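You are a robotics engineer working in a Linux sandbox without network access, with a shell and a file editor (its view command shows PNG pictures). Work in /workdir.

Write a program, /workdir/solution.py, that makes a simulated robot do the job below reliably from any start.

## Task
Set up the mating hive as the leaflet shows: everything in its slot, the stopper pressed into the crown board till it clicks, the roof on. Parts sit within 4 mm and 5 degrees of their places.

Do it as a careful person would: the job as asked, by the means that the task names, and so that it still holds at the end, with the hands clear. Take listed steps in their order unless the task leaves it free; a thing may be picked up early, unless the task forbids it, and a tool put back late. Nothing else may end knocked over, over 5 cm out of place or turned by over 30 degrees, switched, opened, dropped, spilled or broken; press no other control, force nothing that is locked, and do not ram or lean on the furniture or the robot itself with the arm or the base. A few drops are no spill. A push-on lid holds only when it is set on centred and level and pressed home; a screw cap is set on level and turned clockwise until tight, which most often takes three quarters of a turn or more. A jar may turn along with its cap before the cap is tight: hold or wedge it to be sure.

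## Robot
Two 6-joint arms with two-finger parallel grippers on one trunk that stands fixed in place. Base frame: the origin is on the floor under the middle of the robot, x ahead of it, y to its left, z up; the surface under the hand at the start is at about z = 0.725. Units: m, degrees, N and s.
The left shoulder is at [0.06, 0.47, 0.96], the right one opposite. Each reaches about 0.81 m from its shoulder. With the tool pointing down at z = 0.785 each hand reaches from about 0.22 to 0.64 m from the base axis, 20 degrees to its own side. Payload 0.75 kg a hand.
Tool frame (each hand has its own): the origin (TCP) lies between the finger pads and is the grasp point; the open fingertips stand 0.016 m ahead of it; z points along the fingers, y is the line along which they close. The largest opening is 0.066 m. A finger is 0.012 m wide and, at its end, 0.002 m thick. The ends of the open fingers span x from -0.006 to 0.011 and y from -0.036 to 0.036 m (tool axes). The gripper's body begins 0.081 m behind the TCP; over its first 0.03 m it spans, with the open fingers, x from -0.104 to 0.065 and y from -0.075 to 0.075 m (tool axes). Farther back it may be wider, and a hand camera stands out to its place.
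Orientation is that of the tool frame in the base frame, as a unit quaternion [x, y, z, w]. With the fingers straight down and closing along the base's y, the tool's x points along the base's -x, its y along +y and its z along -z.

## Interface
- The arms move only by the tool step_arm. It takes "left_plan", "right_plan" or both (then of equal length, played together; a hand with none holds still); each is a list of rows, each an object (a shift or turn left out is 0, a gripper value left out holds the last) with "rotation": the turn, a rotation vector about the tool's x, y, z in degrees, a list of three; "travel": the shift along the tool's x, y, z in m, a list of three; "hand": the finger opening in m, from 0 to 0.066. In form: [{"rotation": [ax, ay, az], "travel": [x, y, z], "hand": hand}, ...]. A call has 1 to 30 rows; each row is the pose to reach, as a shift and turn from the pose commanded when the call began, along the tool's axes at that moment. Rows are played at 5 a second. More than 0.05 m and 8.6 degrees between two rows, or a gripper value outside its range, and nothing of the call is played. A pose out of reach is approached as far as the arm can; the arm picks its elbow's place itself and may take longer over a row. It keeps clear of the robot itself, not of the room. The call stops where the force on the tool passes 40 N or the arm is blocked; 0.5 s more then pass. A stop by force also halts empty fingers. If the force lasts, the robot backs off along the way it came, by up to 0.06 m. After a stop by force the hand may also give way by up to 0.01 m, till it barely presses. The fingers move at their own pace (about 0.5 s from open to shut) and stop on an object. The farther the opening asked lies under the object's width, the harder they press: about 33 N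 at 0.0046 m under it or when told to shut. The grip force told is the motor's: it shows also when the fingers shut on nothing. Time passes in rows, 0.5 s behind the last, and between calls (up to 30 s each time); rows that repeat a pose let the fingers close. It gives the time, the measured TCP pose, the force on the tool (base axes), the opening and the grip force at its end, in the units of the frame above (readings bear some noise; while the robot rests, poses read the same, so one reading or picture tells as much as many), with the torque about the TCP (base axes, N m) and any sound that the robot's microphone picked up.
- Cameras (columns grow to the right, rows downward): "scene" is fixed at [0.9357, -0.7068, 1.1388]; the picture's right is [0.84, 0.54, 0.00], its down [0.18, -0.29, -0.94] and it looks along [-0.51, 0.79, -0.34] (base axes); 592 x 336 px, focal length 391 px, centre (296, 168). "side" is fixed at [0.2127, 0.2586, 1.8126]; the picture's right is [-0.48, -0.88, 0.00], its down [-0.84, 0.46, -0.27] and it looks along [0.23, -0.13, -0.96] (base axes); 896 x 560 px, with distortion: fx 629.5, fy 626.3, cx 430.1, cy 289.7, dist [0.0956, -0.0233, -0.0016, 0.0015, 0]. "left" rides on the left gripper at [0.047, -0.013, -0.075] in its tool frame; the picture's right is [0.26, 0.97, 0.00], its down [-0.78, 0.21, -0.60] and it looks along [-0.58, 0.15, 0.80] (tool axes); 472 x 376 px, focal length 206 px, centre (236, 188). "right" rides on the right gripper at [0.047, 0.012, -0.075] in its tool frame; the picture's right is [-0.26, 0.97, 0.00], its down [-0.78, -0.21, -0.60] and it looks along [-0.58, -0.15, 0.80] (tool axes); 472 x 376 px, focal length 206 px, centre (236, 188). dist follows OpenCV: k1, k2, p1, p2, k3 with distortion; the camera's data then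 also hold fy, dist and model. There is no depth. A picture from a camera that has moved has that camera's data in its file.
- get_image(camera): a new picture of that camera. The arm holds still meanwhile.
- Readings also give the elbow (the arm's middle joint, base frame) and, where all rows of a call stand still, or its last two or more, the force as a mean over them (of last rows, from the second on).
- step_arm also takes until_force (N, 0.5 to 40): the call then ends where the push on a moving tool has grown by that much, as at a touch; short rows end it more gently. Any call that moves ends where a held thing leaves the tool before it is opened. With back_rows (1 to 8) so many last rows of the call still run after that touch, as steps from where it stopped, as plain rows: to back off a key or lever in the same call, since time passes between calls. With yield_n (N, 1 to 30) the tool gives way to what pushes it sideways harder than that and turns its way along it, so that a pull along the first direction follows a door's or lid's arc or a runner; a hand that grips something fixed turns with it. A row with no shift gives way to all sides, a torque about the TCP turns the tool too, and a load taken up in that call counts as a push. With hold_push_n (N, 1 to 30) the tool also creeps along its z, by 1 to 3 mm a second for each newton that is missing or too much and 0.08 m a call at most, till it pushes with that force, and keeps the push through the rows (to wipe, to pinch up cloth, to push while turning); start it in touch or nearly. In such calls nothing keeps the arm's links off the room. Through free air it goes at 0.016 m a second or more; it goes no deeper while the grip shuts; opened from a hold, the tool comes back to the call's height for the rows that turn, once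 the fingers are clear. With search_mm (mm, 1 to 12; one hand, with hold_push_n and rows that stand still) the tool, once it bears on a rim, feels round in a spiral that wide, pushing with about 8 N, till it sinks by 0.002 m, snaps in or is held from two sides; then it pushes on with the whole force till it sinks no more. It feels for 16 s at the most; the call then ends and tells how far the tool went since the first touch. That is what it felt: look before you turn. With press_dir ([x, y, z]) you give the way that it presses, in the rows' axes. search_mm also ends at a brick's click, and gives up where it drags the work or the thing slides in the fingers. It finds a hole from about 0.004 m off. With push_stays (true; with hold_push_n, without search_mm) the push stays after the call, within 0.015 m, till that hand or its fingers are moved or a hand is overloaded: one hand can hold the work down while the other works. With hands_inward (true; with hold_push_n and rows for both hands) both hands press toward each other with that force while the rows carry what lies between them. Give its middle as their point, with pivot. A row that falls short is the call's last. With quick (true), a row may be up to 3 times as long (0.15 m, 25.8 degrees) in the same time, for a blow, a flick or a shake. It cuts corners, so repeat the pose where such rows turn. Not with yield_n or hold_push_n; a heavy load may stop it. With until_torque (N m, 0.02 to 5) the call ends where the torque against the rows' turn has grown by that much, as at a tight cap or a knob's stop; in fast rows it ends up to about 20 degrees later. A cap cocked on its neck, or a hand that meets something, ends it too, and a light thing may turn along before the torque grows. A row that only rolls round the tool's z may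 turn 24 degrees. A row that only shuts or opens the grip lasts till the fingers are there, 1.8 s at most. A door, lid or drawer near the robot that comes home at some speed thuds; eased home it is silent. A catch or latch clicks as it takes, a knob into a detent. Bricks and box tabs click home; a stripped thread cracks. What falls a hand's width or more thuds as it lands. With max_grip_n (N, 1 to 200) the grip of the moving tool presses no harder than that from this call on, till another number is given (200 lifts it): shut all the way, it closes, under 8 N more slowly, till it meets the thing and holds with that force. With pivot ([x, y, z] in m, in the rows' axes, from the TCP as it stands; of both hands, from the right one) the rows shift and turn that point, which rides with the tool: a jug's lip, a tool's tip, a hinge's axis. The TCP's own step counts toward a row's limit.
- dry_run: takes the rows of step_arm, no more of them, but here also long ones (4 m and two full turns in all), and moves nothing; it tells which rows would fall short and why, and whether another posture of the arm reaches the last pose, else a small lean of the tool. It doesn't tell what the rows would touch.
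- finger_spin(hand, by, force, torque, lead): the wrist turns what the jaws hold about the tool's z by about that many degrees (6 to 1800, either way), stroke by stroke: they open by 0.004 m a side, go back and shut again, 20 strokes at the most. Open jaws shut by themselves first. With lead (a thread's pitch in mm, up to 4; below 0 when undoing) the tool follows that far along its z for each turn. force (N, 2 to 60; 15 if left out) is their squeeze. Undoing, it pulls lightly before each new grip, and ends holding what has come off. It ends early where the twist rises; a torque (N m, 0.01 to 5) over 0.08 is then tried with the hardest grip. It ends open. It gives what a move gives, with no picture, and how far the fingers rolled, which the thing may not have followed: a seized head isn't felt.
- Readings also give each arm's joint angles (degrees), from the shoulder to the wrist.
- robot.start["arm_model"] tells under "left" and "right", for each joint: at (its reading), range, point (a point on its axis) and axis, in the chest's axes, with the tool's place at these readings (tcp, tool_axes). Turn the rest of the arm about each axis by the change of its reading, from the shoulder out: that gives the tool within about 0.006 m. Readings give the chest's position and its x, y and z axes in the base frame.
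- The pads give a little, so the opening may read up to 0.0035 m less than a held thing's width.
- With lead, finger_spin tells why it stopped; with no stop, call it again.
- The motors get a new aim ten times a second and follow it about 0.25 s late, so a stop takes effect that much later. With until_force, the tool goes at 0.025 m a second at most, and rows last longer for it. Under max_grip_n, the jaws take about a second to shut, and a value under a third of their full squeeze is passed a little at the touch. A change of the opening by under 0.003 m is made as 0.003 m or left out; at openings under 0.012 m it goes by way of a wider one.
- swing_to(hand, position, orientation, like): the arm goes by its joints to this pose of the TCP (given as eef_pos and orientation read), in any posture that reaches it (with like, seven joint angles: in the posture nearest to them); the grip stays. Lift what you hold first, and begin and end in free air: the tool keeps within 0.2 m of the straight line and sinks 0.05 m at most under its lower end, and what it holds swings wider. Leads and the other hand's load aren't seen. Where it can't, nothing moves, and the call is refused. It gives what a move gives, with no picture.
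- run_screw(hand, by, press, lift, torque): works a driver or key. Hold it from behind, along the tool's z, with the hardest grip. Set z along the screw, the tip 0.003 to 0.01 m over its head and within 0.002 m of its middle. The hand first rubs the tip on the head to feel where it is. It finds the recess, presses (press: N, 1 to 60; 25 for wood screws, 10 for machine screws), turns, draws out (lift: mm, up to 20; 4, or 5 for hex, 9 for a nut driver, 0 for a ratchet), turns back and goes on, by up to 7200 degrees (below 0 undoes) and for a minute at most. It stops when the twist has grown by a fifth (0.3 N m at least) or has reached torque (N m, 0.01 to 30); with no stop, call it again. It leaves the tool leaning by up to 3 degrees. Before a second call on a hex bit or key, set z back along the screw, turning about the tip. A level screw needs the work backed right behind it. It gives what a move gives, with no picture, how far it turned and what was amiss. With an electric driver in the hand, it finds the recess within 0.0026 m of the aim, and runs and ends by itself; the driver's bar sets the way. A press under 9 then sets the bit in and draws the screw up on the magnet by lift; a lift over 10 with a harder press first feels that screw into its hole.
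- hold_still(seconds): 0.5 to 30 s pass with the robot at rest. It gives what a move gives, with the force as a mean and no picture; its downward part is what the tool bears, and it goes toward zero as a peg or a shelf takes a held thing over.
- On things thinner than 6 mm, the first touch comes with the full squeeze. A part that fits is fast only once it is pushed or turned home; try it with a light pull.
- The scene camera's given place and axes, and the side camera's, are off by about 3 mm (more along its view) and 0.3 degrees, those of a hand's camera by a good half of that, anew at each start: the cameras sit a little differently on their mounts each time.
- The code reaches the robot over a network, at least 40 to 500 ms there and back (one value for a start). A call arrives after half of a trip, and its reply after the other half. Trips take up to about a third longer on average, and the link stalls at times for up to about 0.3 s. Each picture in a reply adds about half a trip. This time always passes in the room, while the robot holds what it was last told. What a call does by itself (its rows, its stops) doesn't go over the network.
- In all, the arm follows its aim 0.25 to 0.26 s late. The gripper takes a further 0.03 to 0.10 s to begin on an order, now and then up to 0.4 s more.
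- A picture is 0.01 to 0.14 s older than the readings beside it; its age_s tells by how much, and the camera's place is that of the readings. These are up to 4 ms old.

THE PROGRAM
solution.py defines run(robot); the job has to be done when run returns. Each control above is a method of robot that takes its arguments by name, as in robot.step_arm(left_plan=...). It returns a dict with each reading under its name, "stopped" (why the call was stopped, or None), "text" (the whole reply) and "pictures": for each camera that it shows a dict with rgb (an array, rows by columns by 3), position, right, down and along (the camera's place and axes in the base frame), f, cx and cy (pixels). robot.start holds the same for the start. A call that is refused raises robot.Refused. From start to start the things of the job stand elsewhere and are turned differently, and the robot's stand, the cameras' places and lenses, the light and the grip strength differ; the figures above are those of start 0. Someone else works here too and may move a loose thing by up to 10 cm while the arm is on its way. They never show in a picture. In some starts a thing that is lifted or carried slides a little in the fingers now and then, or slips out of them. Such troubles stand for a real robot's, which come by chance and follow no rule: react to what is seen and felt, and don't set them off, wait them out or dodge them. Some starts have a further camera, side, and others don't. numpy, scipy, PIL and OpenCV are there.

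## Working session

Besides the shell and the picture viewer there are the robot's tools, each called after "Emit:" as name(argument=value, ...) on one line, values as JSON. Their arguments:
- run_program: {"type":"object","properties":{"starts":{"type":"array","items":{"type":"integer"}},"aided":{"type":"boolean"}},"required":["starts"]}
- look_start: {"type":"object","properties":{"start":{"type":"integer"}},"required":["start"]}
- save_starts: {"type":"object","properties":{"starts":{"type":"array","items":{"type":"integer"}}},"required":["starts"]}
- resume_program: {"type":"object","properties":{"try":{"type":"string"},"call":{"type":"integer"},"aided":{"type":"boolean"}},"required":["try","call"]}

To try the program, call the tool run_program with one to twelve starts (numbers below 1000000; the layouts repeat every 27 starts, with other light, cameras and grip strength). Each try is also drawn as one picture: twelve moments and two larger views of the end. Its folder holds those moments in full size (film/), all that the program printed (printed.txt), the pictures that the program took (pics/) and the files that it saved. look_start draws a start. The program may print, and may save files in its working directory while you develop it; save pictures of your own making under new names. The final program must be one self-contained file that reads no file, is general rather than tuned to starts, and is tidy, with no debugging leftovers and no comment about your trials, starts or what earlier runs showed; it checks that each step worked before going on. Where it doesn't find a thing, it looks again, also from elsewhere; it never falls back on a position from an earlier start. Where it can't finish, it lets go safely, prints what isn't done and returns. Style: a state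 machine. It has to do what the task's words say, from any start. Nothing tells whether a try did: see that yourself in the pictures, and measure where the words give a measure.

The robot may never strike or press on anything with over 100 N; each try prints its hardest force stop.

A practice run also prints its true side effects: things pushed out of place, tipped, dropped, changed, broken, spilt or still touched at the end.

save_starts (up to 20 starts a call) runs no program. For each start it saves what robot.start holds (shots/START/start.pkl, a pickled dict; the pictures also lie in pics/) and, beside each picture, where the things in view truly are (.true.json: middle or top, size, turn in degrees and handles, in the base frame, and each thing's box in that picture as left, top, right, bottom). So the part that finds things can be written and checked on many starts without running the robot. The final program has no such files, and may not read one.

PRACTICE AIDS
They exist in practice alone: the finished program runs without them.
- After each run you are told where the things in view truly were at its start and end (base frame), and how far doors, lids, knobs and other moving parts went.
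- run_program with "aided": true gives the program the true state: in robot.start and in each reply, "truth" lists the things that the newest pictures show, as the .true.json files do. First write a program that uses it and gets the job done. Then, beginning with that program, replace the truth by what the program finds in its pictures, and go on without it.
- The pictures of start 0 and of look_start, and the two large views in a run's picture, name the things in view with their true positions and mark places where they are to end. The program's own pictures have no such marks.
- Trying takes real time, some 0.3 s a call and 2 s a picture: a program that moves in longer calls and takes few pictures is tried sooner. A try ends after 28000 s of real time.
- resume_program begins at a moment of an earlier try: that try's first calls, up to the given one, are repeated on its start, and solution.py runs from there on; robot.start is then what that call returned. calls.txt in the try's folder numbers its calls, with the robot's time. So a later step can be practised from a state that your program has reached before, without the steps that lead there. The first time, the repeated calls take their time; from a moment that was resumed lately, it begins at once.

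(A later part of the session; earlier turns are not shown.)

Emit:
run_program(starts=[1023,1024,1025,1026,1027,1028,1029,1030,1031,1032,1033,1034], aided=true)

```text
start 1023: the program ran to its end; ended at 1149 s after 544 calls; force stops 0; side effects: none; picture: runs/054_start1023/film.png
truly, at the start (base frame, m): mating hive middle [0.427, 0.01, 0.784], turned 0.0 degrees; fondant feeder middle [0.367, -0.224, 0.773], turned -12.0 degrees; comb frame middle [0.479, -0.279, 0.781], turned -90.0 degrees; comb frame middle [0.479, -0.323, 0.781], turned -90.0 degrees; comb frame middle [0.479, -0.367, 0.781], turned -90.0 degrees; comb frame middle [0.48, -0.411, 0.781], turned -90.0 degrees; queen excluder middle [0.48, -0.451, 0.786], turned -90.0 degrees; entrance slide middle [0.297, -0.506, 0.73], turned -92.0 degrees; crown board middle [0.524, 0.258, 0.736], turned -93.0 degrees; hive roof middle [0.301, 0.276, 0.758], turned -100.0 degrees; stopper middle [0.46, -0.19, 0.736], turned 144.0 degrees; slide holder middle [0.31, -0.35, 0.741], turned 0.0 degrees; frame holder middle [0.479, -0.363, 0.738], turned -90.0 degrees; leaflet middle [0.725, -0.096, 0.858], turned -86.0 degrees
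truly, at the end (base frame, m): mating hive middle [0.346, 0.005, 0.784], turned 129.0 degrees; fondant feeder middle [0.287, 0.06, 0.785], turned 130.0 degrees; comb frame middle [0.348, -0.014, 0.793], turned 130.0 degrees; comb frame middle [0.325, 0.013, 0.793], turned 129.0 degrees; comb frame middle [0.369, -0.041, 0.793], turned -51.0 degrees; comb frame middle [0.393, -0.068, 0.793], turned -51.0 degrees; queen excluder middle [0.309, 0.033, 0.786], turned 129.0 degrees; entrance slide middle [0.423, 0.017, 0.765], turned 129.0 degrees; crown board middle [0.338, -0.003, 0.848], turned -51.0 degrees; hive roof middle [0.339, -0.002, 0.862], turned -51.0 degrees; stopper middle [0.338, -0.003, 0.848], turned 67.0 degrees; slide holder middle [0.31, -0.35, 0.741], turned 0.0 degrees; frame holder middle [0.479, -0.363, 0.738], turned -90.0 degrees
The hive is set up x1 |  544  1149s END placed ['slide', 'exclud', 'feeder', 'fr1', 'fr2', 'fr3', 'fr4', 'board', 'stoppe', 'roof'] real 1017s

start 1024: the program ran to its end; ended at 1063 s after 572 calls; force stops 0; side effects: none; picture: runs/054_start1024/film.png
truly, at the start (base frame, m): mating hive middle [0.399, 0.02, 0.784], turned -174.0 degrees; fondant feeder middle [0.25, -0.125, 0.773], turned -103.0 degrees; comb frame middle [0.49, -0.119, 0.781], turned -87.0 degrees; comb frame middle [0.492, -0.163, 0.781], turned -87.0 degrees; comb frame middle [0.495, -0.207, 0.781], turned -87.0 degrees; comb frame middle [0.498, -0.251, 0.781], turned -87.0 degrees; queen excluder middle [0.5, -0.29, 0.786], turned -87.0 degrees; entrance slide middle [0.402, -0.399, 0.73], turned 126.0 degrees; crown board middle [0.468, 0.314, 0.736], turned 92.0 degrees; hive roof middle [0.293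, 0.258, 0.758], turned 89.0 degrees; stopper middle [0.284, -0.342, 0.736], turned -33.0 degrees; slide holder middle [0.31, -0.25, 0.741], turned 0.0 degrees; frame holder middle [0.495, -0.202, 0.738], turned -87.0 degrees
truly, at the end (base frame, m): mating hive middle [0.402, 0.018, 0.784], turned -173.0 degrees; fondant feeder middle [0.324, -0.002, 0.785], turned -173.0 degrees; comb frame middle [0.418, 0.01, 0.793], turned 7.0 degrees; comb frame middle [0.383, 0.005, 0.793], turned -173.0 degrees; comb frame middle [0.452, 0.014, 0.793], turned 7.0 degrees; comb frame middle [0.487, 0.017, 0.793], turned 7.0 degrees; queen excluder middle [0.358, 0.001, 0.786], turned -173.0 degrees; entrance slide middle [0.433, 0.09, 0.765], turned -173.0 degrees; crown board middle [0.403, 0.007, 0.848], turned -173.0 degrees; hive roof middle [0.405, 0.007, 0.862], turned -173.0 degrees; stopper middle [0.403, 0.007, 0.848], turned -135.0 degrees; slide holder middle [0.31, -0.25, 0.741], turned 0.0 degrees; frame holder middle [0.495, -0.202, 0.738], turned -87.0 degrees
Trouble: the right arm was stopped (stopped in row 6 (right hand): the x1; The hive is set up x1 |  572  1063s END placed ['slide', 'exclud', 'feeder', 'fr1', 'fr2', 'fr3', 'fr4', 'board', 'stoppe', 'roof'] real 1042s

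start 1025: the program ran to its end; ended at 1860 s after 798 calls; force stops 1, the hardest at 42 N; side effects: none; picture: runs/054_start1025/film.png
truly, at the start (base frame, m): mating hive middle [0.496, -0.024, 0.784], turned 88.0 degrees; fondant feeder middle [0.312, 0.008, 0.773], turned -32.0 degrees; comb frame middle [0.523, -0.186, 0.781], turned -88.0 degrees; comb frame middle [0.525, -0.23, 0.781], turned -88.0 degrees; comb frame middle [0.526, -0.274, 0.781], turned -88.0 degrees; comb frame middle [0.528, -0.318, 0.781], turned -88.0 degrees; queen excluder middle [0.529, -0.358, 0.786], turned -88.0 degrees; entrance slide middle [0.584, -0.415, 0.73], turned 133.0 degrees; crown board middle [0.639, 0.326, 0.736], turned 92.0 degrees; hive roof middle [0.328, 0.301, 0.758], turned -87.0 degrees; stopper middle [0.384, -0.426, 0.736], turned 75.0 degrees; slide holder middle [0.36, -0.3, 0.741], turned 0.0 degrees; frame holder middle [0.526, -0.27, 0.738], turned -88.0 degrees
truly, at the end (base frame, m): mating hive middle [0.46, -0.072, 0.784], turned -175.0 degrees; fondant feeder middle [0.381, -0.089, 0.785], turned 5.0 degrees; comb frame middle [0.476, -0.081, 0.793], turned -175.0 degrees; comb frame middle [0.441, -0.086, 0.793], turned -175.0 degrees; comb frame middle [0.51, -0.078, 0.793], turned 5.0 degrees; comb frame middle [0.545, -0.077, 0.793], turned 5.0 degrees; queen excluder middle [0.415, -0.087, 0.786], turned -175.0 degrees; entrance slide middle [0.494, -0.002, 0.765], turned -175.0 degrees; crown board middle [0.461, -0.083, 0.848], turned 5.0 degrees; hive roof middle [0.466, 0.257, 0.758], turned -55.0 degrees; stopper middle [0.461, -0.083, 0.848], turned 118.0 degrees; slide holder middle [0.36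, -0.3, 0.741], turned 0.0 degrees; frame holder middle [0.526, -0.27, 0.738], turned -88.0 degrees; leaflet middle [0.774, -0.094, 0.858], turned -81.0 degrees
Trouble: the fingers met something on their way to the comb frame 1 x1; Trouble: not where it was: hive roof x1; Trouble: the left arm was stopped (stopped in row 6 (left hand): the h x1; Not done: hive roof x1; Trouble: the left arm was stopped (stopped in row 6 (left hand): the f x1 |  798  1860s END placed ['slide', 'exclud', 'feeder', 'fr1', 'fr2', 'fr3', 'fr4', 'board', 'stoppe'] real 1458s

start 1026: the program ran to its end; ended at 961 s after 544 calls; force stops 0; side effects: none; picture: runs/054_start1026/film.png
truly, at the start (base frame, m): mating hive middle [0.519, 0.141, 0.784], turned -179.0 degrees; fondant feeder middle [0.364, -0.062, 0.773], turned 159.0 degrees; comb frame middle [0.553, -0.025, 0.781], turned -91.0 degrees; comb frame middle [0.552, -0.069, 0.781], turned -91.0 degrees; comb frame middle [0.551, -0.113, 0.781], turned -91.0 degrees; comb frame middle [0.55, -0.157, 0.781], turned -91.0 degrees; queen excluder middle [0.549, -0.197, 0.786], turned -91.0 degrees; entrance slide middle [0.637, -0.279, 0.73], turned -98.0 degrees; crown board middle [0.639, 0.42, 0.736], turned 155.0 degrees; hive roof middle [0.378, 0.403, 0.758], turned -84.0 degrees; stopper middle [0.319, -0.217, 0.736], turned 32.0 degrees; frame holder middle [0.551, -0.109, 0.738], turned -91.0 degrees; leaflet middle [0.756, 0.045, 0.858], turned -91.0 degrees; slide holder middle [0.41, -0.2, 0.741], turned 0.0 degrees
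truly, at the end (base frame, m): mating hive middle [0.404, 0.115, 0.784], turned 137.0 degrees; fondant feeder middle [0.338, 0.161, 0.785], turned -43.0 degrees; comb frame middle [0.408, 0.097, 0.793], turned -43.0 degrees; comb frame middle [0.382, 0.121, 0.793], turned -43.0 degrees; comb frame middle [0.432, 0.071, 0.793], turned -43.0 degrees; comb frame middle [0.458, 0.048, 0.793], turned -43.0 degrees; queen excluder middle [0.362, 0.137, 0.786], turned -43.0 degrees; entrance slide middle [0.479, 0.136, 0.765], turned 137.0 degrees; crown board middle [0.396, 0.108, 0.848], turned 137.0 degrees; hive roof middle [0.396, 0.107, 0.862], turned -43.0 degrees; slide holder middle [0.41, -0.2, 0.741], turned 0.0 degrees
The hive is set up x1 |  544   961s END placed ['slide', 'exclud', 'feeder', 'fr1', 'fr2', 'fr3', 'fr4', 'board', 'stoppe', 'roof'] real 919s

start 1027: the program ran to its end; ended at 1019 s after 554 calls; force stops 0; side effects: none; picture: runs/054_start1027/film.png
truly, at the start (base frame, m): mating hive middle [0.547, -0.004, 0.784], turned 111.0 degrees; fondant feeder middle [0.35, -0.07, 0.773], turned 0.0 degrees; comb frame middle [0.557, -0.185, 0.781], turned -92.0 degrees; comb frame middle [0.556, -0.229, 0.781], turned -92.0 degrees; comb frame middle [0.554, -0.273, 0.781], turned -92.0 degrees; comb frame middle [0.553, -0.317, 0.781], turned -92.0 degrees; queen excluder middle [0.552, -0.357, 0.786], turned -92.0 degrees; entrance slide middle [0.309, -0.163, 0.73], turned 89.0 degrees; crown board middle [0.596, 0.306, 0.736], turned -83.0 degrees; hive roof middle [0.406, 0.291, 0.758], turned -104.0 degrees; stopper middle [0.38, -0.391, 0.736], turned -84.0 degrees; frame holder middle [0.555, -0.269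, 0.738], turned -92.0 degrees; slide holder middle [0.354, -0.212, 0.741], turned 1.0 degrees
truly, at the end (base frame, m): mating hive middle [0.425, 0.056, 0.784], turned 153.0 degrees; fondant feeder middle [0.348, 0.082, 0.785], turned -27.0 degrees; comb frame middle [0.434, 0.04, 0.793], turned -26.0 degrees; comb frame middle [0.403, 0.056, 0.793], turned -27.0 degrees; comb frame middle [0.464, 0.024, 0.793], turned -27.0 degrees; comb frame middle [0.494, 0.007, 0.793], turned -27.0 degrees; queen excluder middle [0.379, 0.067, 0.786], turned -27.0 degrees; entrance slide middle [0.49, 0.098, 0.765], turned 153.0 degrees; crown board middle [0.42, 0.046, 0.848], turned -27.0 degrees; hive roof middle [0.42, 0.047, 0.862], turned 153.0 degrees; stopper middle [0.42, 0.046, 0.848], turned 149.0 degrees; slide holder middle [0.354, -0.212, 0.741], turned 1.0 degrees; frame holder middle [0.555, -0.269, 0.738], turned -92.0 degrees
The hive is set up x1 |  554  1019s END placed ['slide', 'exclud', 'feeder', 'fr1', 'fr2', 'fr3', 'fr4', 'board', 'stoppe', 'roof'] real 976s

start 1028: the program ran to its end; ended at 1249 s after 618 calls; force stops 0; side effects: none; picture: runs/054_start1028/film.png
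truly, at the start (base frame, m): mating hive middle [0.464, 0.133, 0.784], turned -85.0 degrees; fondant feeder middle [0.312, 0.093, 0.773], turned 165.0 degrees; comb frame middle [0.472, -0.037, 0.781], turned -91.0 degrees; comb frame middle [0.472, -0.081, 0.781], turned -91.0 degrees; comb frame middle [0.471, -0.125, 0.781], turned -91.0 degrees; comb frame middle [0.47, -0.169, 0.781], turned -91.0 degrees; queen excluder middle [0.469, -0.208, 0.786], turned -91.0 degrees; entrance slide middle [0.295, -0.013, 0.73], turned -179.0 degrees; crown board middle [0.491, 0.477, 0.736], turned 93.0 degrees; hive roof middle [0.287, 0.417, 0.758], turned -80.0 degrees; stopper middle [0.313, -0.241, 0.736], turned -75.0 degrees; slide holder middle [0.31, -0.15, 0.741], turned 0.0 degrees; frame holder middle [0.471, -0.12, 0.738], turned -91.0 degrees
truly, at the end (base frame, m): mating hive middle [0.464, 0.133, 0.784], turned -85.0 degrees; fondant feeder middle [0.482, 0.055, 0.785], turned -85.0 degrees; comb frame middle [0.472, 0.15, 0.793], turned -85.0 degrees; comb frame middle [0.476, 0.115, 0.793], turned 95.0 degrees; comb frame middle [0.47, 0.184, 0.793], turned -85.0 degrees; comb frame middle [0.468, 0.219, 0.793], turned -85.0 degrees; queen excluder middle [0.48, 0.088, 0.786], turned 95.0 degrees; entrance slide middle [0.393, 0.167, 0.765], turned -85.0 degrees; crown board middle [0.474, 0.134, 0.848], turned -85.0 degrees; hive roof middle [0.473, 0.133, 0.862], turned 95.0 degrees; stopper middle [0.474, 0.134, 0.848], turned -108.0 degrees; slide holder middle [0.31, -0.15, 0.741], turned 0.0 degrees
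The hive is set up x1 |  618  1249s END placed ['slide', 'exclud', 'feeder', 'fr1', 'fr2', 'fr3', 'fr4', 'board', 'stoppe', 'roof'] real 1138s

start 1029: the program ran to its end; ended at 1156 s after 591 calls; force stops 0; side effects: none; picture: runs/054_start1029/film.png
truly, at the start (base frame, m): mating hive middle [0.402, 0.096, 0.784], turned -3.0 degrees; fondant feeder middle [0.363, -0.045, 0.773], turned -100.0 degrees; comb frame middle [0.497, -0.077, 0.781], turned -76.0 degrees; comb frame middle [0.507, -0.119, 0.781], turned -76.0 degrees; comb frame middle [0.518, -0.162, 0.781], turned -76.0 degrees; comb frame middle [0.529, -0.205, 0.781], turned -76.0 degrees; queen excluder middle [0.538, -0.243, 0.786], turned -76.0 degrees; entrance slide middle [0.326, -0.215, 0.755], turned 87.0 degrees; crown board middle [0.541, 0.426, 0.736], turned -120.0 degrees; hive roof middle [0.333, 0.417, 0.758], turned -89.0 degrees; stopper middle [0.559, -0.34, 0.736], turned -19.0 degrees; slide holder middle [0.337, -0.243, 0.741], turned 11.0 degrees; frame holder middle [0.517, -0.158, 0.738], turned -76.0 degrees
truly, at the end (base frame, m): mating hive middle [0.381, 0.099, 0.784], turned -32.0 degrees; fondant feeder middle [0.455, 0.065, 0.785], turned -32.0 degrees; comb frame middle [0.375, 0.116, 0.793], turned -32.0 degrees; comb frame middle [0.405, 0.098, 0.793], turned -32.0 degrees; comb frame middle [0.346, 0.135, 0.793], turned -32.0 degrees; comb frame middle [0.316, 0.152, 0.793], turned -32.0 degrees; queen excluder middle [0.426, 0.083, 0.786], turned -32.0 degrees; entrance slide middle [0.312, 0.063, 0.765], turned -32.0 degrees; crown board middle [0.386, 0.108, 0.848], turned -32.0 degrees; hive roof middle [0.387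, 0.107, 0.862], turned -33.0 degrees; stopper middle [0.386, 0.108, 0.848], turned -47.0 degrees; slide holder middle [0.337, -0.242, 0.741], turned 11.0 degrees
Trouble: the fingers met something on their way to the comb frame 1 x1; The hive is set up x1 |  591  1156s END placed ['slide', 'exclud', 'feeder', 'fr1', 'fr2', 'fr3', 'fr4', 'board', 'stoppe', 'roof'] real 1067s

start 1030: the program ran to its end; ended at 1244 s after 619 calls; force stops 0; side effects: none; picture: runs/054_start1030/film.png
truly, at the start (base frame, m): mating hive middle [0.39, 0.046, 0.784], turned -74.0 degrees; fondant feeder middle [0.261, -0.139, 0.773], turned -81.0 degrees; comb frame middle [0.468, -0.153, 0.781], turned -102.0 degrees; comb frame middle [0.459, -0.196, 0.781], turned -102.0 degrees; comb frame middle [0.449, -0.239, 0.781], turned -102.0 degrees; comb frame middle [0.44, -0.282, 0.781], turned -102.0 degrees; queen excluder middle [0.431, -0.321, 0.786], turned -102.0 degrees; entrance slide middle [0.236, -0.268, 0.734], turned 172.0 degrees; crown board middle [0.551, 0.346, 0.736], turned -61.0 degrees; hive roof middle [0.32, 0.356, 0.758], turned 84.0 degrees; stopper middle [0.428, -0.425, 0.736], turned 171.0 degrees; frame holder middle [0.45, -0.234, 0.738], turned -102.0 degrees; slide holder middle [0.268, -0.293, 0.741], turned -22.0 degrees; leaflet middle [0.681, -0.043, 0.858], turned -87.0 degrees; syrup bottle middle [0.79, -0.48, 0.855], turned -78.0 degrees
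truly, at the end (base frame, m): mating hive middle [0.366, 0.007, 0.784], turned 175.0 degrees; fondant feeder middle [0.285, 0.003, 0.785], turned 175.0 degrees; comb frame middle [0.379, -0.005, 0.793], turned 175.0 degrees; comb frame middle [0.344, -0.003, 0.793], turned 175.0 degrees; comb frame middle [0.415, -0.008, 0.793], turned 175.0 degrees; comb frame middle [0.448, -0.013, 0.793], turned 175.0 degrees; queen excluder middle [0.319, 0.0, 0.786], turned 175.0 degrees; entrance slide middle [0.412, 0.07, 0.765], turned 175.0 degrees; crown board middle [0.365, -0.005, 0.848], turned 175.0 degrees; hive roof middle [0.365, -0.004, 0.862], turned -5.0 degrees; stopper middle [0.365, -0.005, 0.848], turned -14.0 degrees; slide holder middle [0.271, -0.29, 0.741], turned -24.0 degrees; frame holder middle [0.45, -0.234, 0.738], turned -102.0 degrees
Trouble: not where it was: mating hive x1; The hive is set up x1 |  619  1244s END placed ['slide', 'exclud', 'feeder', 'fr1', 'fr2', 'fr3', 'fr4', 'board', 'stoppe', 'roof'] real 1304s

start 1031: the program ran to its end; ended at 1131 s after 606 calls; force stops 0; side effects: none; picture: runs/054_start1031/film.png
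truly, at the start (base frame, m): mating hive middle [0.501, 0.044, 0.784], turned -90.0 degrees; fondant feeder middle [0.431, -0.129, 0.773], turned -94.0 degrees; comb frame middle [0.579, -0.156, 0.781], turned -94.0 degrees; comb frame middle [0.575, -0.2, 0.781], turned -94.0 degrees; comb frame middle [0.572, -0.244, 0.781], turned -94.0 degrees; comb frame middle [0.569, -0.288, 0.781], turned -94.0 degrees; queen excluder middle [0.566, -0.328, 0.786], turned -94.0 degrees; entrance slide middle [0.617, -0.029, 0.73], turned -148.0 degrees; crown board middle [0.617, 0.419, 0.736], turned -80.0 degrees; hive roof middle [0.399, 0.332, 0.758], turned -95.0 degrees; stopper middle [0.455, -0.366, 0.736], turned -75.0 degrees; slide holder middle [0.41, -0.25, 0.741], turned 0.0 degrees; frame holder middle [0.573, -0.24, 0.738], turned -94.0 degrees
truly, at the end (base frame, m): mating hive middle [0.382, 0.04, 0.784], turned -73.0 degrees; fondant feeder middle [0.415, -0.033, 0.785], turned -73.0 degrees; comb frame middle [0.389, 0.058, 0.793], turned -73.0 degrees; comb frame middle [0.399, 0.025, 0.793], turned -73.0 degrees; comb frame middle [0.378, 0.092, 0.793], turned -73.0 degrees; comb frame middle [0.368, 0.124, 0.793], turned 107.0 degrees; queen excluder middle [0.405, -0.002, 0.786], turned -73.0 degrees; entrance slide middle [0.306, 0.059, 0.765], turned -73.0 degrees; crown board middle [0.392, 0.044, 0.848], turned 107.0 degrees; hive roof middle [0.392, 0.044, 0.862], turned -73.0 degrees; stopper middle [0.392, 0.044, 0.848], turned 176.0 degrees; slide holder middle [0.41, -0.25, 0.741], turned 0.0 degrees
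Trouble: not where it was: entrance slide x3; The hive is set up x1 |  606  1131s END placed ['slide', 'exclud', 'feeder', 'fr1', 'fr2', 'fr3', 'fr4', 'board', 'stoppe', 'roof'] real 1100s

start 1032: the program ran to its end; ended at 622 s after 241 calls; force stops 0; side effects: none; picture: runs/054_start1032/film.png
truly, at the start (base frame, m): mating hive middle [0.354, 0.055, 0.784], turned 28.0 degrees; fondant feeder middle [0.248, -0.155, 0.773], turned -87.0 degrees; comb frame middle [0.477, -0.127, 0.781], turned -93.0 degrees; comb frame middle [0.475, -0.171, 0.781], turned -93.0 degrees; comb frame middle [0.473, -0.215, 0.781], turned -93.0 degrees; comb frame middle [0.471, -0.259, 0.781], turned -93.0 degrees; queen excluder middle [0.469, -0.299, 0.786], turned -93.0 degrees; entrance slide middle [0.268, -0.355, 0.73], turned 151.0 degrees; crown board middle [0.524, 0.316, 0.736], turned -90.0 degrees; hive roof middle [0.308, 0.359, 0.758], turned -80.0 degrees; stopper middle [0.524, -0.397, 0.736], turned 123.0 degrees; slide holder middle [0.31, -0.25, 0.741], turned 0.0 degrees; frame holder middle [0.473, -0.21, 0.738], turned -93.0 degrees; leaflet middle [0.724, 0.049, 0.858], turned -93.0 degrees
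truly, at the end (base frame, m): mating hive middle [0.315, -0.006, 0.784], turned -8.0 degrees; fondant feeder middle [0.248, -0.155, 0.773], turned -87.0 degrees; comb frame middle [0.477, -0.127, 0.781], turned -93.0 degrees; comb frame middle [0.475, -0.171, 0.781], turned -93.0 degrees; comb frame middle [0.473, -0.215, 0.781], turned -93.0 degrees; comb frame middle [0.471, -0.259, 0.781], turned -93.0 degrees; queen excluder middle [0.469, -0.299, 0.786], turned -93.0 degrees; entrance slide middle [0.278, -0.379, 0.73], turned -99.0 degrees; crown board middle [0.524, 0.316, 0.736], turned -90.0 degrees; hive roof middle [0.308, 0.359, 0.758], turned -80.0 degrees; stopper middle [0.524, -0.397, 0.736], turned 123.0 degrees; slide holder middle [0.31, -0.25, 0.741], turned 0.0 degrees; frame holder middle [0.473, -0.21, 0.738], turned -93.0 degrees
Trouble: the fingers met something on their way to the entrance slide x9; Not done: entrance slide, queen excluder, fondant feeder, comb frame 1 x1 |  241   622s END placed [] real 739s

start 1033: the program ran to its end; ended at 939 s after 531 calls; force stops 0; side effects: none; picture: runs/054_start1033/film.png
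truly, at the start (base frame, m): mating hive middle [0.401, 0.02, 0.784], turned 174.0 degrees; fondant feeder middle [0.278, -0.131, 0.773], turned -116.0 degrees; comb frame middle [0.441, -0.148, 0.781], turned -76.0 degrees; comb frame middle [0.451, -0.191, 0.781], turned -76.0 degrees; comb frame middle [0.462, -0.234, 0.781], turned -76.0 degrees; comb frame middle [0.473, -0.276, 0.781], turned -76.0 degrees; queen excluder middle [0.482, -0.315, 0.786], turned -76.0 degrees; entrance slide middle [0.392, -0.393, 0.73], turned 13.0 degrees; crown board middle [0.502, 0.337, 0.736], turned -86.0 degrees; hive roof middle [0.336, 0.306, 0.758], turned -90.0 degrees; stopper middle [0.632, -0.207, 0.736], turned -119.0 degrees; slide holder middle [0.31, -0.25, 0.741], turned 0.0 degrees; frame holder middle [0.461, -0.229, 0.738], turned -76.0 degrees; leaflet middle [0.712, 0.114, 0.858], turned -83.0 degrees
truly, at the end (base frame, m): mating hive middle [0.402, 0.024, 0.784], turned 173.0 degrees; fondant feeder middle [0.321, 0.024, 0.785], turned 173.0 degrees; comb frame middle [0.416, 0.012, 0.793], turned 173.0 degrees; comb frame middle [0.381, 0.016, 0.793], turned 172.0 degrees; comb frame middle [0.45, 0.007, 0.793], turned -7.0 degrees; comb frame middle [0.484, 0.002, 0.793], turned 173.0 degrees; queen excluder middle [0.354, 0.019, 0.786], turned -7.0 degrees; entrance slide middle [0.45, 0.086, 0.765], turned 173.0 degrees; crown board middle [0.4, 0.013, 0.848], turned 173.0 degrees; hive roof middle [0.401, 0.015, 0.862], turned 172.0 degrees; stopper middle [0.4, 0.013, 0.848], turned -4.0 degrees; slide holder middle [0.31, -0.25, 0.741], turned 0.0 degrees; frame holder middle [0.461, -0.229, 0.738], turned -76.0 degrees
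The hive is set up x1 |  531   939s END placed ['slide', 'exclud', 'feeder', 'fr1', 'fr2', 'fr3', 'fr4', 'board', 'stoppe', 'roof'] real 931s

start 1034: the program ran to its end; ended at 1056 s after 549 calls; force stops 0; side effects: none; picture: runs/054_start1034/film.png
truly, at the start (base frame, m): mating hive middle [0.374, 0.144, 0.784], turned -161.0 degrees; fondant feeder middle [0.265, -0.043, 0.773], turned -74.0 degrees; comb frame middle [0.435, -0.038, 0.781], turned -94.0 degrees; comb frame middle [0.432, -0.082, 0.781], turned -94.0 degrees; comb frame middle [0.429, -0.126, 0.781], turned -94.0 degrees; comb frame middle [0.426, -0.17, 0.781], turned -94.0 degrees; queen excluder middle [0.424, -0.21, 0.786], turned -94.0 degrees; entrance slide middle [0.258, -0.318, 0.73], turned -104.0 degrees; crown board middle [0.459, 0.429, 0.736], turned 82.0 degrees; hive roof middle [0.281, 0.457, 0.758], turned -84.0 degrees; stopper middle [0.421, -0.33, 0.736], turned 58.0 degrees; slide holder middle [0.31, -0.15, 0.741], turned 0.0 degrees; frame holder middle [0.43, -0.121, 0.738], turned -94.0 degrees; leaflet middle [0.725, 0.115, 0.858], turned -76.0 degrees
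truly, at the end (base frame, m): mating hive middle [0.348, 0.122, 0.784], turned 167.0 degrees; fondant feeder middle [0.268, 0.13, 0.785], turned -13.0 degrees; comb frame middle [0.362, 0.109, 0.793], turned -13.0 degrees; comb frame middle [0.327, 0.116, 0.793], turned -13.0 degrees; comb frame middle [0.395, 0.101, 0.793], turned -13.0 degrees; comb frame middle [0.429, 0.093, 0.793], turned -14.0 degrees; queen excluder middle [0.302, 0.121, 0.786], turned -13.0 degrees; entrance slide middle [0.403, 0.178, 0.765], turned 167.0 degrees; crown board middle [0.345, 0.112, 0.848], turned 167.0 degrees; hive roof middle [0.345, 0.111, 0.862], turned -13.0 degrees; stopper middle [0.345, 0.112, 0.848], turned -61.0 degrees; slide holder middle [0.31, -0.15, 0.741], turned 0.0 degrees
The hive is set up x1 |  549  1056s END placed ['slide', 'exclud', 'feeder', 'fr1', 'fr2', 'fr3', 'fr4', 'board', 'stoppe', 'roof'] real 1061s
```

```bash
cd /workdir/runs/054_start1032; cat printed.txt | head -30; wc -l log.txt; cut -c1-220 log.txt | head -150
```

```text
Trouble: the fingers met something on their way to the entrance slide x9; Not done: entrance slide, queen excluder, fondant feeder, comb frame 1 x1 |  241   622s END placed [] real 739s
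115 log.txt
   3     4s spot crown board 1 True 0.60/193 [0.53 0.32 0.74] 0.4s board[4. 0. 0.] y-1 t0/0
   5    13s match l board 0.58/223  0.1s board[8. 1. 0.] y-1 t0/0
   7    22s match l board 0.61/106  0.1s board[7. 2. 0.] y-0 t0/0
   7    22s spot hive roof 1 True 0.69/169 [0.32 0.36 0.76] 0.5s roof[ 8.  3. -0.] y-1 t0/0
   9    32s match l roof 0.49/157 board 0.56/155  0.2s roof[ 9.  3. -0.] y-0 t0/0 board[9. 4. 0.] y+0 t0/0
  11    37s match l roof 0.44/129 board 0.54/168  0.2s roof[ 9.  2. -0.] y-0 t0/0 board[10.  4.  0.] y+0 t0/0
  15    48s match r board 0.08/9  0.1s roof[ 9.  2. -0.] y-0 t0/0 board[10.  3.  0.] y+0 t0/0
  15    48s spot frame holder 1 True 0.39/139 [ 0.48 -0.21  0.74] 2.7s holder[ 3. -0.  0.] y+3 t0/0
  17    56s match r holder 0.39/154 exclud 0.61/59 fr1 0.44/56 fr2 0.45/54 fr3 0.63/58 fr4 0.57/84 LOST ['crown board'] 1.4s roof[11.  8. -0.] y+1 t0/0 holder[1. 6. 0.] y+2 t0/0
  19    64s match r holder 0.46/137 exclud 0.40/38 fr1 0.38/32 fr2 0.43/12 fr3 0.28/3 fr4 0.56/48  0.5s roof[11.  8. -0.] y+1 t0/0 holder[ 1. 11.  0.] y+2 t0/0
  21    71s match r holder 0.42/97 exclud 0.55/24 fr1 0.60/69 fr2 0.55/69 fr3 0.35/79 fr4 0.43/81 LOST ['hive roof'] 1.3s roof[12.  9. -0.] y+1 t0/0 holder[ 0. 11.  0.] y+2 t0/0
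  23    78s match r holder 0.33/93 exclud 0.46/49 fr1 0.55/87 fr2 0.64/85 fr3 0.39/95 fr4 0.48/92  0.6s holder[1. 9. 0.] y+2 t0/0 exclud[ 3. 11. -0.] y+2 t2/2
  24    84s spot mating hive 10 True 0.42/955 [0.37 0.09 0.78] 3.9s hive[13. 32.  0.] y+2 t0/0
  24    84s spot hive roof 10 True 0.55/455 [0.32 0.37 0.76] 2.3s roof[13. 10. -0.] y+1 t0/0
  24    84s spot leaflet 10 True 0.54/347 [0.72 0.07 0.86] 2.0s 
  24    84s spot crown board 10 True 0.57/517 [0.54 0.33 0.74] 2.6s board[15. 18.  0.] y+2 t0/0
  24    84s spot fondant feeder 10 True 0.35/141 [ 0.25 -0.16  0.77] 2.1s feeder[ 5. -7.  0.] y+2 t0/0
  24    84s spot slide holder 10 True 0.39/226 [ 0.32 -0.25  0.74] 2.6s holder[ 7. -2.  0.] y+1 t0/0
  24    84s spot stopper 10 False  [ 0.53 -0.39  0.74] 1.6s 
  24    84s spot entrance slide 10 True 0.37/94 [ 0.28 -0.36  0.73] 9.9s slide[ 7. -2.  1.] y+3 t64/64
  26   115s match r holder 0.46/209 holder 0.59/112 exclud 0.58/88 fr1 0.50/132 fr2 0.60/128 fr3 0.60/123 fr4 0.53/75  2.2s hive[15. 33.  0.] y+2 t0/0 roof[13. 12. -0.] y+2 t0/0
  28   122s match r holder 0.43/138 feeder 0.33/13 holder 0.51/106 exclud 0.66/100 fr1 0.51/129 fr2 0.54/151 fr3 0.48/155 fr4 0.72/162  1.8s hive[15. 33.  0.] y+2 t0/0 roof[13. 12. -0.] y+2 t0/0
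  28   122s spot entrance slide 2 True 0.47/120 [ 0.28 -0.35  0.73] 7.4s slide[11. -0.  1.] y+2 t64/64
  30   135s match r leafle 0.12/7 holder 0.36/113 exclud 0.61/55 fr4 0.73/127 LOST ['comb frame 3'] 1.1s hive[15. 34.  0.] y+2 t0/0 roof[13. 12. -0.] y+2 t0/0
  32   140s match r leafle 0.27/96 holder 0.45/124 board 0.32/15 feeder 0.38/64 holder 0.58/103 slide 0.38/4 exclud 0.52/30 fr1 0.43/18 fr2 0.49/31 fr4 0.64/19  1.4s hive[15. 33.  0.] y+2 t0/0 roof[13. 12. -0.] y+2 t0/0
  32   140s spot stopper 2 False  [ 0.53 -0.39  0.74] 0.4s 
  32   140s spot comb frame 3 2 False  [ 0.48 -0.21  0.78] 0.8s 
  34   148s match r holder 0.49/115 board 0.20/1 exclud 0.49/32 fr1 0.52/71 fr2 0.48/113 fr4 0.51/81  1.2s hive[15. 33.  0.] y+2 t0/0 roof[13. 12. -0.] y+2 t0/0
  34   148s spot stopper 3 True 0.41/99 [ 0.54 -0.39  0.74] 0.6s stoppe[16.  7.  0.] y-16 t0/0
  34   148s spot comb frame 3 3 False  [ 0.48 -0.21  0.78] 1.1s 
  36   156s match r hive 0.28/59 leafle 0.25/96 stoppe 0.39/56 LOST ['frame holder'] 1.4s hive[13. 36.  0.] y+1 t0/0 roof[13. 12. -0.] y+2 t0/0
  38   162s match r hive 0.05/2 leafle 0.38/104 holder 0.58/18 stoppe 0.06/11  0.2s hive[13. 37.  0.] y+1 t0/0 roof[13. 12. -0.] y+2 t0/0
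  38   162s spot frame holder 2 True 0.35/286 [ 0.48 -0.2   0.74] 7.1s holder[11.  6.  0.] y+1 t0/0
  38   162s ALL hive[13. 37.  0.] y+1 t0/0 roof[13. 12. -0.] y+2 t0/0 holder[11.  6.  0.] y+1 t0/0 board[ 7. 15.  0.] y+1 t0/0 feeder[11.  3.  0.] y+0 t0/0 holder[10.  3.  0.] y+2 t0/0 slide[14.  2.  1.] y+0 t64/64 stopp
Sliding the hive within reach
  38   162s take left mating hive tilt 0 q [-50.  29.  98.   0.  53. 101.] w 14.0
  40   185s match l hive 0.48/590  0.3s hive[14. 33.  0.] y+2 t0/0
  43   190s match l hive 0.40/400  0.3s hive[15. 32.  0.] y+2 t0/0
  45   196s    lower True [-1.   0.2  1.4] miss 1.2 F [-0.4, -0.9, 1.5]
  46   198s    width 13.9
  48   200s match l hive 0.30/208  0.3s hive[19. 35. -1.] y+2 t0/0
  50   204s match l hive 0.28/208  0.3s hive[28. 35. -0.] y+2 t0/0
  58   222s match l hive 0.49/697  0.3s hive[28. 34.  0.] y+2 t0/0
Taking the entrance slide
  58   222s take right entrance slide tilt 2 q [ 28.  17. 142.   3.  20. -36.] w 50.0
  60   229s match r feeder 0.49/37 holder 0.63/144 slide 0.36/115 exclud 0.65/35  0.4s feeder[10.  3.  0.] y+1 t0/0 holder[11.  2.  0.] y+1 t0/0
  62   233s match r slide 0.55/168  0.1s slide[14.  1.  0.] y+1 t63/64
  67   243s    lower True [-1.5 -0.5 -0.5] miss 1.6 F [0.6, -0.4, 1.8]
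  68   245s    width 49.0
  71   250s match r slide 0.70/145  0.1s slide[12.  1. -0.] y+1 t64/64
Passing it to the other hand
  74   265s take left entrance slide tilt 68 q [-41.   5. 103. -75.  52.  93.] w 16.0
  77   270s match lr slide 0.45/229  0.2s slide[ 8.  2. -1.] y+0 t23/22
  81   277s match lr slide 0.40/261  0.2s slide[ 7.  2. -1.] y+0 t23/22
  85   286s    lower False [ 9.6 21.8 11.4] miss 24.7 F [-2.1, 8.5, 1.8]
Trouble: the fingers met something on their way to the entrance slide
  89   292s match r slide 0.63/145  0.1s slide[ 8.  2. -0.] y+1 t23/22
Passing it to the other hand
  91   300s take left entrance slide tilt 67 q [-41.   5. 103. -75.  52.  92.] w 16.0
  95   308s match lr slide 0.45/214  0.2s slide[ 8.  2. -1.] y+0 t22/21
  99   314s match lr slide 0.40/260  0.3s slide[ 8.  3. -0.] y+0 t22/21
 103   323s    lower False [ 9.5 22.8  8.6] miss 25.5 F [1.7, 7.7, 2.4]
Trouble: the fingers met something on their way to the entrance slide
 107   329s match r slide 0.62/145  0.1s slide[ 8.  3. -1.] y+1 t22/21
Passing it to the other hand
 109   337s take left entrance slide tilt 67 q [-41.   5. 102. -74.  53.  92.] w 16.0
 113   345s match lr slide 0.45/217  0.2s slide[ 8.  3. -1.] y+0 t22/21
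 117   351s match lr slide 0.41/260  0.2s slide[ 7.  2. -1.] y+0 t22/21
 120   359s    lower False [ 8.1 21.3 10. ] miss 23.5 F [0.8, 6.9, 2.0]
Trouble: the fingers met something on their way to the entrance slide
 124   365s match r slide 0.61/145  0.1s slide[ 7.  3. -0.] y+1 t23/22
Passing it to the other hand
 126   373s take left entrance slide tilt 67 q [-41.   5. 102. -74.  52.  91.] w 16.0
 130   380s match lr slide 0.45/216  0.2s slide[ 7.  3. -1.] y+0 t22/21
 134   387s match lr slide 0.41/259  0.2s slide[ 7.  3. -0.] y+0 t22/21
 137   394s    lower False [ 6.9 21.4  9.8] miss 23.2 F [4.4, 3.5, 2.7]
Trouble: the fingers met something on their way to the entrance slide
 141   400s match r slide 0.61/146  0.1s slide[ 7.  3. -0.] y+0 t22/21
Passing it to the other hand
 143   408s take left entrance slide tilt 67 q [-41.   5. 103. -75.  52.  92.] w 16.0
 147   416s match lr slide 0.46/215  0.2s slide[ 7.  3. -1.] y+1 t23/21
 151   422s match lr slide 0.41/260  0.2s slide[ 7.  3. -1.] y+1 t23/21
 157   434s    lower False [ 6.1 22.   7.1] miss 23.2 F [0.1, 5.7, 2.0]
Trouble: the fingers met something on their way to the entrance slide
 161   440s match r slide 0.61/146  0.1s slide[ 7.  4. -1.] y+1 t23/22
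Passing it to the other hand
 163   448s take left entrance slide tilt 67 q [-41.   5. 102. -74.  52.  91.] w 16.0
 167   456s match lr slide 0.45/216  0.2s slide[ 8.  4. -1.] y+1 t22/21
 171   462s match lr slide 0.39/259  0.2s slide[7. 3. 0.] y+1 t22/21
 174   469s    lower False [ 6.8 21.   7.3] miss 22.7 F [0.5, 4.5, 3.8]
Trouble: the fingers met something on their way to the entrance slide
 178   475s match r slide 0.60/146  0.1s slide[ 7.  3. -0.] y+1 t22/21
Passing it to the other hand
 180   483s take left entrance slide tilt 67 q [-41.   5. 102. -74.  52.  92.] w 16.0
 184   490s match lr slide 0.44/220  0.2s slide[ 7.  4. -0.] y+0 t22/21
 188   496s match lr slide 0.41/260  0.2s slide[ 7.  3. -0.] y+1 t22/21
 191   504s    lower False [ 6.6 21.1  5.9] miss 22.5 F [-2.0, 8.2, 1.4]
Trouble: the fingers met something on their way to the entrance slide
 195   510s match r slide 0.62/146  0.1s slide[ 6.  3. -1.] y+1 t22/21
Passing it to the other hand
 197   518s take left entrance slide tilt 67 q [-41.   5. 102. -75.  52.  92.] w 16.0
 201   525s match lr slide 0.45/220  0.2s slide[ 7.  3. -1.] y+1 t23/21
 205   531s match lr slide 0.40/257  0.2s slide[ 7.  4. -0.] y+1 t22/21
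 208   539s    lower False [ 7.6 20.2  8.4] miss 22.1 F [-2.1, 7.0, 1.6]
Trouble: the fingers met something on their way to the entrance slide
 212   545s match r slide 0.61/145  0.1s slide[ 8.  4. -0.] y+1 t22/21
Passing it to the other hand
 214   553s take left entrance slide tilt 67 q [-41.   5. 103. -75.  52.  92.] w 16.0
 218   561s match lr slide 0.46/218  0.2s slide[ 8.  3. -1.] y+1 t22/21
 222   567s match lr slide 0.41/261  0.3s slide[ 7.  4. -1.] y+1 t22/21
 225   574s    lower False [ 4.8 21.   9.9] miss 21.9 F [-0.8, 6.2, 2.4]
Trouble: the fingers met something on their way to the entrance slide
 229   581s match r slide 0.62/145  0.2s slide[ 7.  3. -1.] y+1 t22/21
Not done: entrance slide, queen excluder, fondant feeder, comb frame 1, comb frame 2, comb frame 3, comb frame 4, crown board, stopper, hive roof
 241   622s END placed [] real 739s
```

```bash
cd /workdir/runs/054_start1025; cat printed.txt | head -30; wc -l log.txt; grep -n -i "roof" log.txt | cut -c1-220 | head -80
```

```text
Trouble: the fingers met something on their way to the comb frame 1 x1; Trouble: not where it was: hive roof x1; Trouble: the left arm was stopped (stopped in row 6 (left hand): the h x1; Not done: hive roof x1; Trouble: the left arm was stopped (stopped in row 6 (left hand): the f x1 |  798  1860s END placed ['slide', 'exclud', 'feeder', 'fr1', 'fr2', 'fr3', 'fr4', 'board', 'stoppe'] real 1458s
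318 log.txt
5:   7    19s spot hive roof 1 True 0.77/186 [0.34 0.31 0.76] 0.4s roof[11.  5. -0.] y+1 t0/0
6:   9    28s match l hive 0.61/137 roof 0.57/195 board 0.57/106  0.4s hive[19.  9.  0.] y+1 t0/0 roof[12.  5. -0.] y+1 t0/0
7:  11    33s match l hive 0.47/189 roof 0.50/86 board 0.62/152  0.4s hive[20.  9.  0.] y+2 t0/0 roof[12.  6. -0.] y+1 t0/0
8:  15    44s match r hive 0.66/352 roof 0.66/24  0.3s hive[7. 1. 0.] y-1 t0/0 roof[14.  3. -0.] y-1 t0/0
9:  17    52s match r hive 0.60/250 roof 0.75/54 board 0.58/69  0.4s hive[6. 3. 0.] y-0 t0/0 roof[10.  4. -0.] y-1 t0/0
10:  19    61s match r hive 0.57/147  0.2s hive[7. 3. 0.] y-0 t0/0 roof[10.  4. -0.] y-1 t0/0
11:  21    70s match r hive 0.51/153 roof 0.68/87 board 0.56/37  0.4s hive[9. 3. 0.] y+0 t0/0 roof[10. -0. -0.] y-1 t0/0
12:  23    78s match r hive 0.41/230 roof 0.48/66 board 0.55/66  0.4s hive[7. 2. 0.] y+0 t0/0 roof[ 9. -1. -0.] y-1 t0/0
20:  26   114s match r leafle 0.83/30 holder 0.50/76 exclud 0.45/91 fr2 0.63/5 fr3 0.72/79 fr4 0.64/121  0.6s hive[12. -6. -0.] y-0 t0/0 roof[16. -8. -0.] y-1 t0/0
21:  29   124s match r hive 0.51/81 roof 0.43/29 leafle 0.67/35 holder 0.36/150 feeder 0.32/37 holder 0.74/62 exclud 0.62/74 fr1 0.83/84 fr2 0.80/97 fr3 0.78/109 fr4 0.76/109  1.4s hive[11. -7. -0.] y-1 t0/0 roof[ 19. -1
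23:  29   124s ALL hive[11. -7. -0.] y-1 t0/0 roof[ 19. -13.  -0.] y-1 t0/0 holder[ 7. -7.  0.] y-1 t0/0 board[ 16. -10.   0.] y-1 t0/0 feeder[10. -2.  0.] y-0 t0/0 holder[ 6. -5.  0.] y-1 t0/0 slide[ 5. -8.  1.] y-1 t64
200:Taking the hive roof
201: 512  1112s take left hive roof tilt 0 q [ -32.   18.  125.    0.   37. -124.] w 20.0
202: 514  1131s match l roof 0.71/204  0.2s roof[ 9. -0. -0.] y-1 t0/0
203: 517  1136s match l roof 0.75/176  0.1s roof[ 9. -1. -0.] y-0 t0/0
206: 526  1153s match l roof 0.68/119  0.1s roof[ 8. -0. -1.] y-0 t0/0
208: 536  1178s match l roof 0.68/258  0.2s roof[ 8. -1. -0.] y-0 t0/0
209:Taking the hive roof
210: 536  1178s take left hive roof tilt 0 q [ -30.   24.  114.    0.   42. -144.] w 20.0
211: 538  1194s match l roof 0.70/260  0.2s roof[ 8. -1. -0.] y+0 t0/0
212: 541  1200s match l roof 0.77/184  0.1s roof[ 8. -1. -0.] y+0 t0/0
215: 548  1212s match l roof 0.72/132  0.1s roof[ 7. -2. -1.] y+0 t0/0
217: 560  1249s match l roof 0.71/259  0.2s roof[ 7. -3. -0.] y+0 t0/0
218:Taking the hive roof
219: 560  1249s take left hive roof tilt 0 q [-31.  35.  93.   0.  52. 140.] w 20.0
220: 562  1263s match l roof 0.72/205  0.1s roof[ 7. -3. -0.] y+0 t0/0
221: 565  1268s match l roof 0.75/175  0.1s roof[ 7. -3. -0.] y+0 t0/0
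224: 572  1281s match l roof 0.64/119  0.1s roof[ 6. -3. -1.] y+0 t0/0
226: 582  1307s match l roof 0.72/209  0.1s roof[ 7. -2. -0.] y+0 t0/0
227:Taking the hive roof
228: 582  1307s take left hive roof tilt 0 q [-31.  33.  96.   0.  51.  59.] w 20.0
229: 584  1318s match l roof 0.70/216  0.1s roof[ 7. -2. -0.] y+0 t0/0
230: 587  1323s match l roof 0.72/177  0.1s roof[ 7. -2. -0.] y+0 t0/0
233: 593  1335s match l roof 0.64/118  0.1s roof[ 7. -3. -1.] y+0 t0/0
235: 603  1362s match l roof 0.70/200  0.2s roof[ 6. -1. -0.] y-0 t0/0
236:Taking the hive roof
237: 603  1362s take left hive roof tilt 0 q [-36.  30. 103.   0.  48. 145.] w 20.0
238: 605  1377s match l roof 0.71/223  0.1s roof[ 7. -1. -0.] y-0 t0/0
239: 608  1382s match l roof 0.70/179  0.1s roof[ 7. -2. -0.] y-0 t0/0
242: 616  1397s match l roof 0.72/118  0.1s roof[ 6. -2. -1.] y+1 t0/0
244: 626  1421s match l roof 0.74/198  0.2s roof[ 7. -2. -0.] y-0 t0/0
245:Taking the hive roof
246: 626  1421s take left hive roof tilt 0 q [-33.  29. 105.   0.  47. 141.] w 20.0
247: 628  1437s match l roof 0.66/257  0.1s roof[ 7. -2. -0.] y-0 t0/0
248: 631  1442s match l roof 0.72/176  0.2s roof[ 7. -3. -0.] y-0 t0/0
251: 639  1457s match l roof 0.68/119  0.1s roof[ 7. -2. -1.] y+0 t0/0
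253: 650  1490s match l roof 0.80/199  0.2s roof[ 9. -3. -0.] y-0 t0/0
254:Taking the hive roof
255: 650  1490s take left hive roof tilt 0 q [-26.  27. 107.   0.  46. -80.] w 20.0
256: 652  1505s match l roof 0.76/213  0.2s roof[ 9. -3. -0.] y-0 t0/0
257: 655  1510s match l roof 0.79/174  0.1s roof[ 9. -3. -0.] y-0 t0/0
260: 662  1523s match l roof 0.76/120  0.1s roof[ 9. -2. -1.] y+0 t0/0
262: 672  1556s match l roof 0.77/349  0.2s roof[ 6. -3. -0.] y-1 t0/0
263:Taking the hive roof
264: 672  1556s take left hive roof tilt 0 q [-22.  38.  87.   0.  55.  45.] w 20.0
265: 674  1564s match l roof 0.73/257  0.1s roof[ 6. -3. -0.] y-1 t0/0
266: 677  1569s match l roof 0.73/224  0.1s roof[ 6. -3. -0.] y-1 t0/0
269: 684  1582s match l roof 0.65/120  0.1s roof[ 7. -3. -0.] y-1 t0/0
271: 695  1618s match l roof 0.74/244  0.1s roof[ 7. -2. -0.] y+0 t0/0
272:Taking the hive roof
273: 695  1618s take left hive roof tilt 0 q [-27.  34.  94.   0.  52. -65.] w 20.0
274: 698  1628s match l roof 0.77/257  0.1s roof[ 7. -2. -0.] y+0 t0/0
275: 701  1633s match l roof 0.81/188  0.2s roof[ 7. -3. -0.] y+0 t0/0
278: 709  1647s match l roof 0.75/120  0.1s roof[ 8. -3. -1.] y+0 t0/0
280: 719  1675s match l roof 0.60/375  0.2s roof[ 9. -2. -0.] y-0 t0/0
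281:Taking the hive roof
282: 719  1675s take left hive roof tilt 0 q [-20.  25. 111.   0.  44.  -9.] w 20.0
283: 721  1680s match l roof 0.68/256  0.2s roof[ 9. -2. -0.] y-0 t0/0
284: 724  1685s match l roof 0.77/224  0.2s roof[ 9. -2. -0.] y-0 t0/0
287: 730  1697s match l roof 0.76/117  0.1s roof[ 8. -2. -1.] y-1 t0/0
289: 742  1729s match l roof 0.72/258  0.2s roof[ 7. -2. -0.] y+0 t0/0
290:Taking the hive roof
291: 742  1729s take left hive roof tilt 0 q [-29.  39.  86.   0.  56. 131.] w 20.0
292: 744  1732s match l roof 0.70/257  0.2s roof[ 7. -2. -0.] y+0 t0/0
293: 747  1737s match l roof 0.00/226 LOST ['hive roof'] 0.1s roof[-10.  55.  -0.] y-11 t0/0
294:Trouble: not where it was: hive roof
297: 753  1753s spot hive roof 2 True 0.74/478 [0.5  0.18 0.76] 3.1s roof[ 7. -1. -0.] y+0 t0/0
298:Taking the hive roof
299: 753  1753s take left hive roof tilt 0 q [-34.  46.  71.   0.  63. 115.] w 20.0
300: 755  1760s match l roof 0.71/213  0.1s roof[ 7. -1. -1.] y+0 t0/0 slide[ 7. -1.  0.] y-0 t0/3
```

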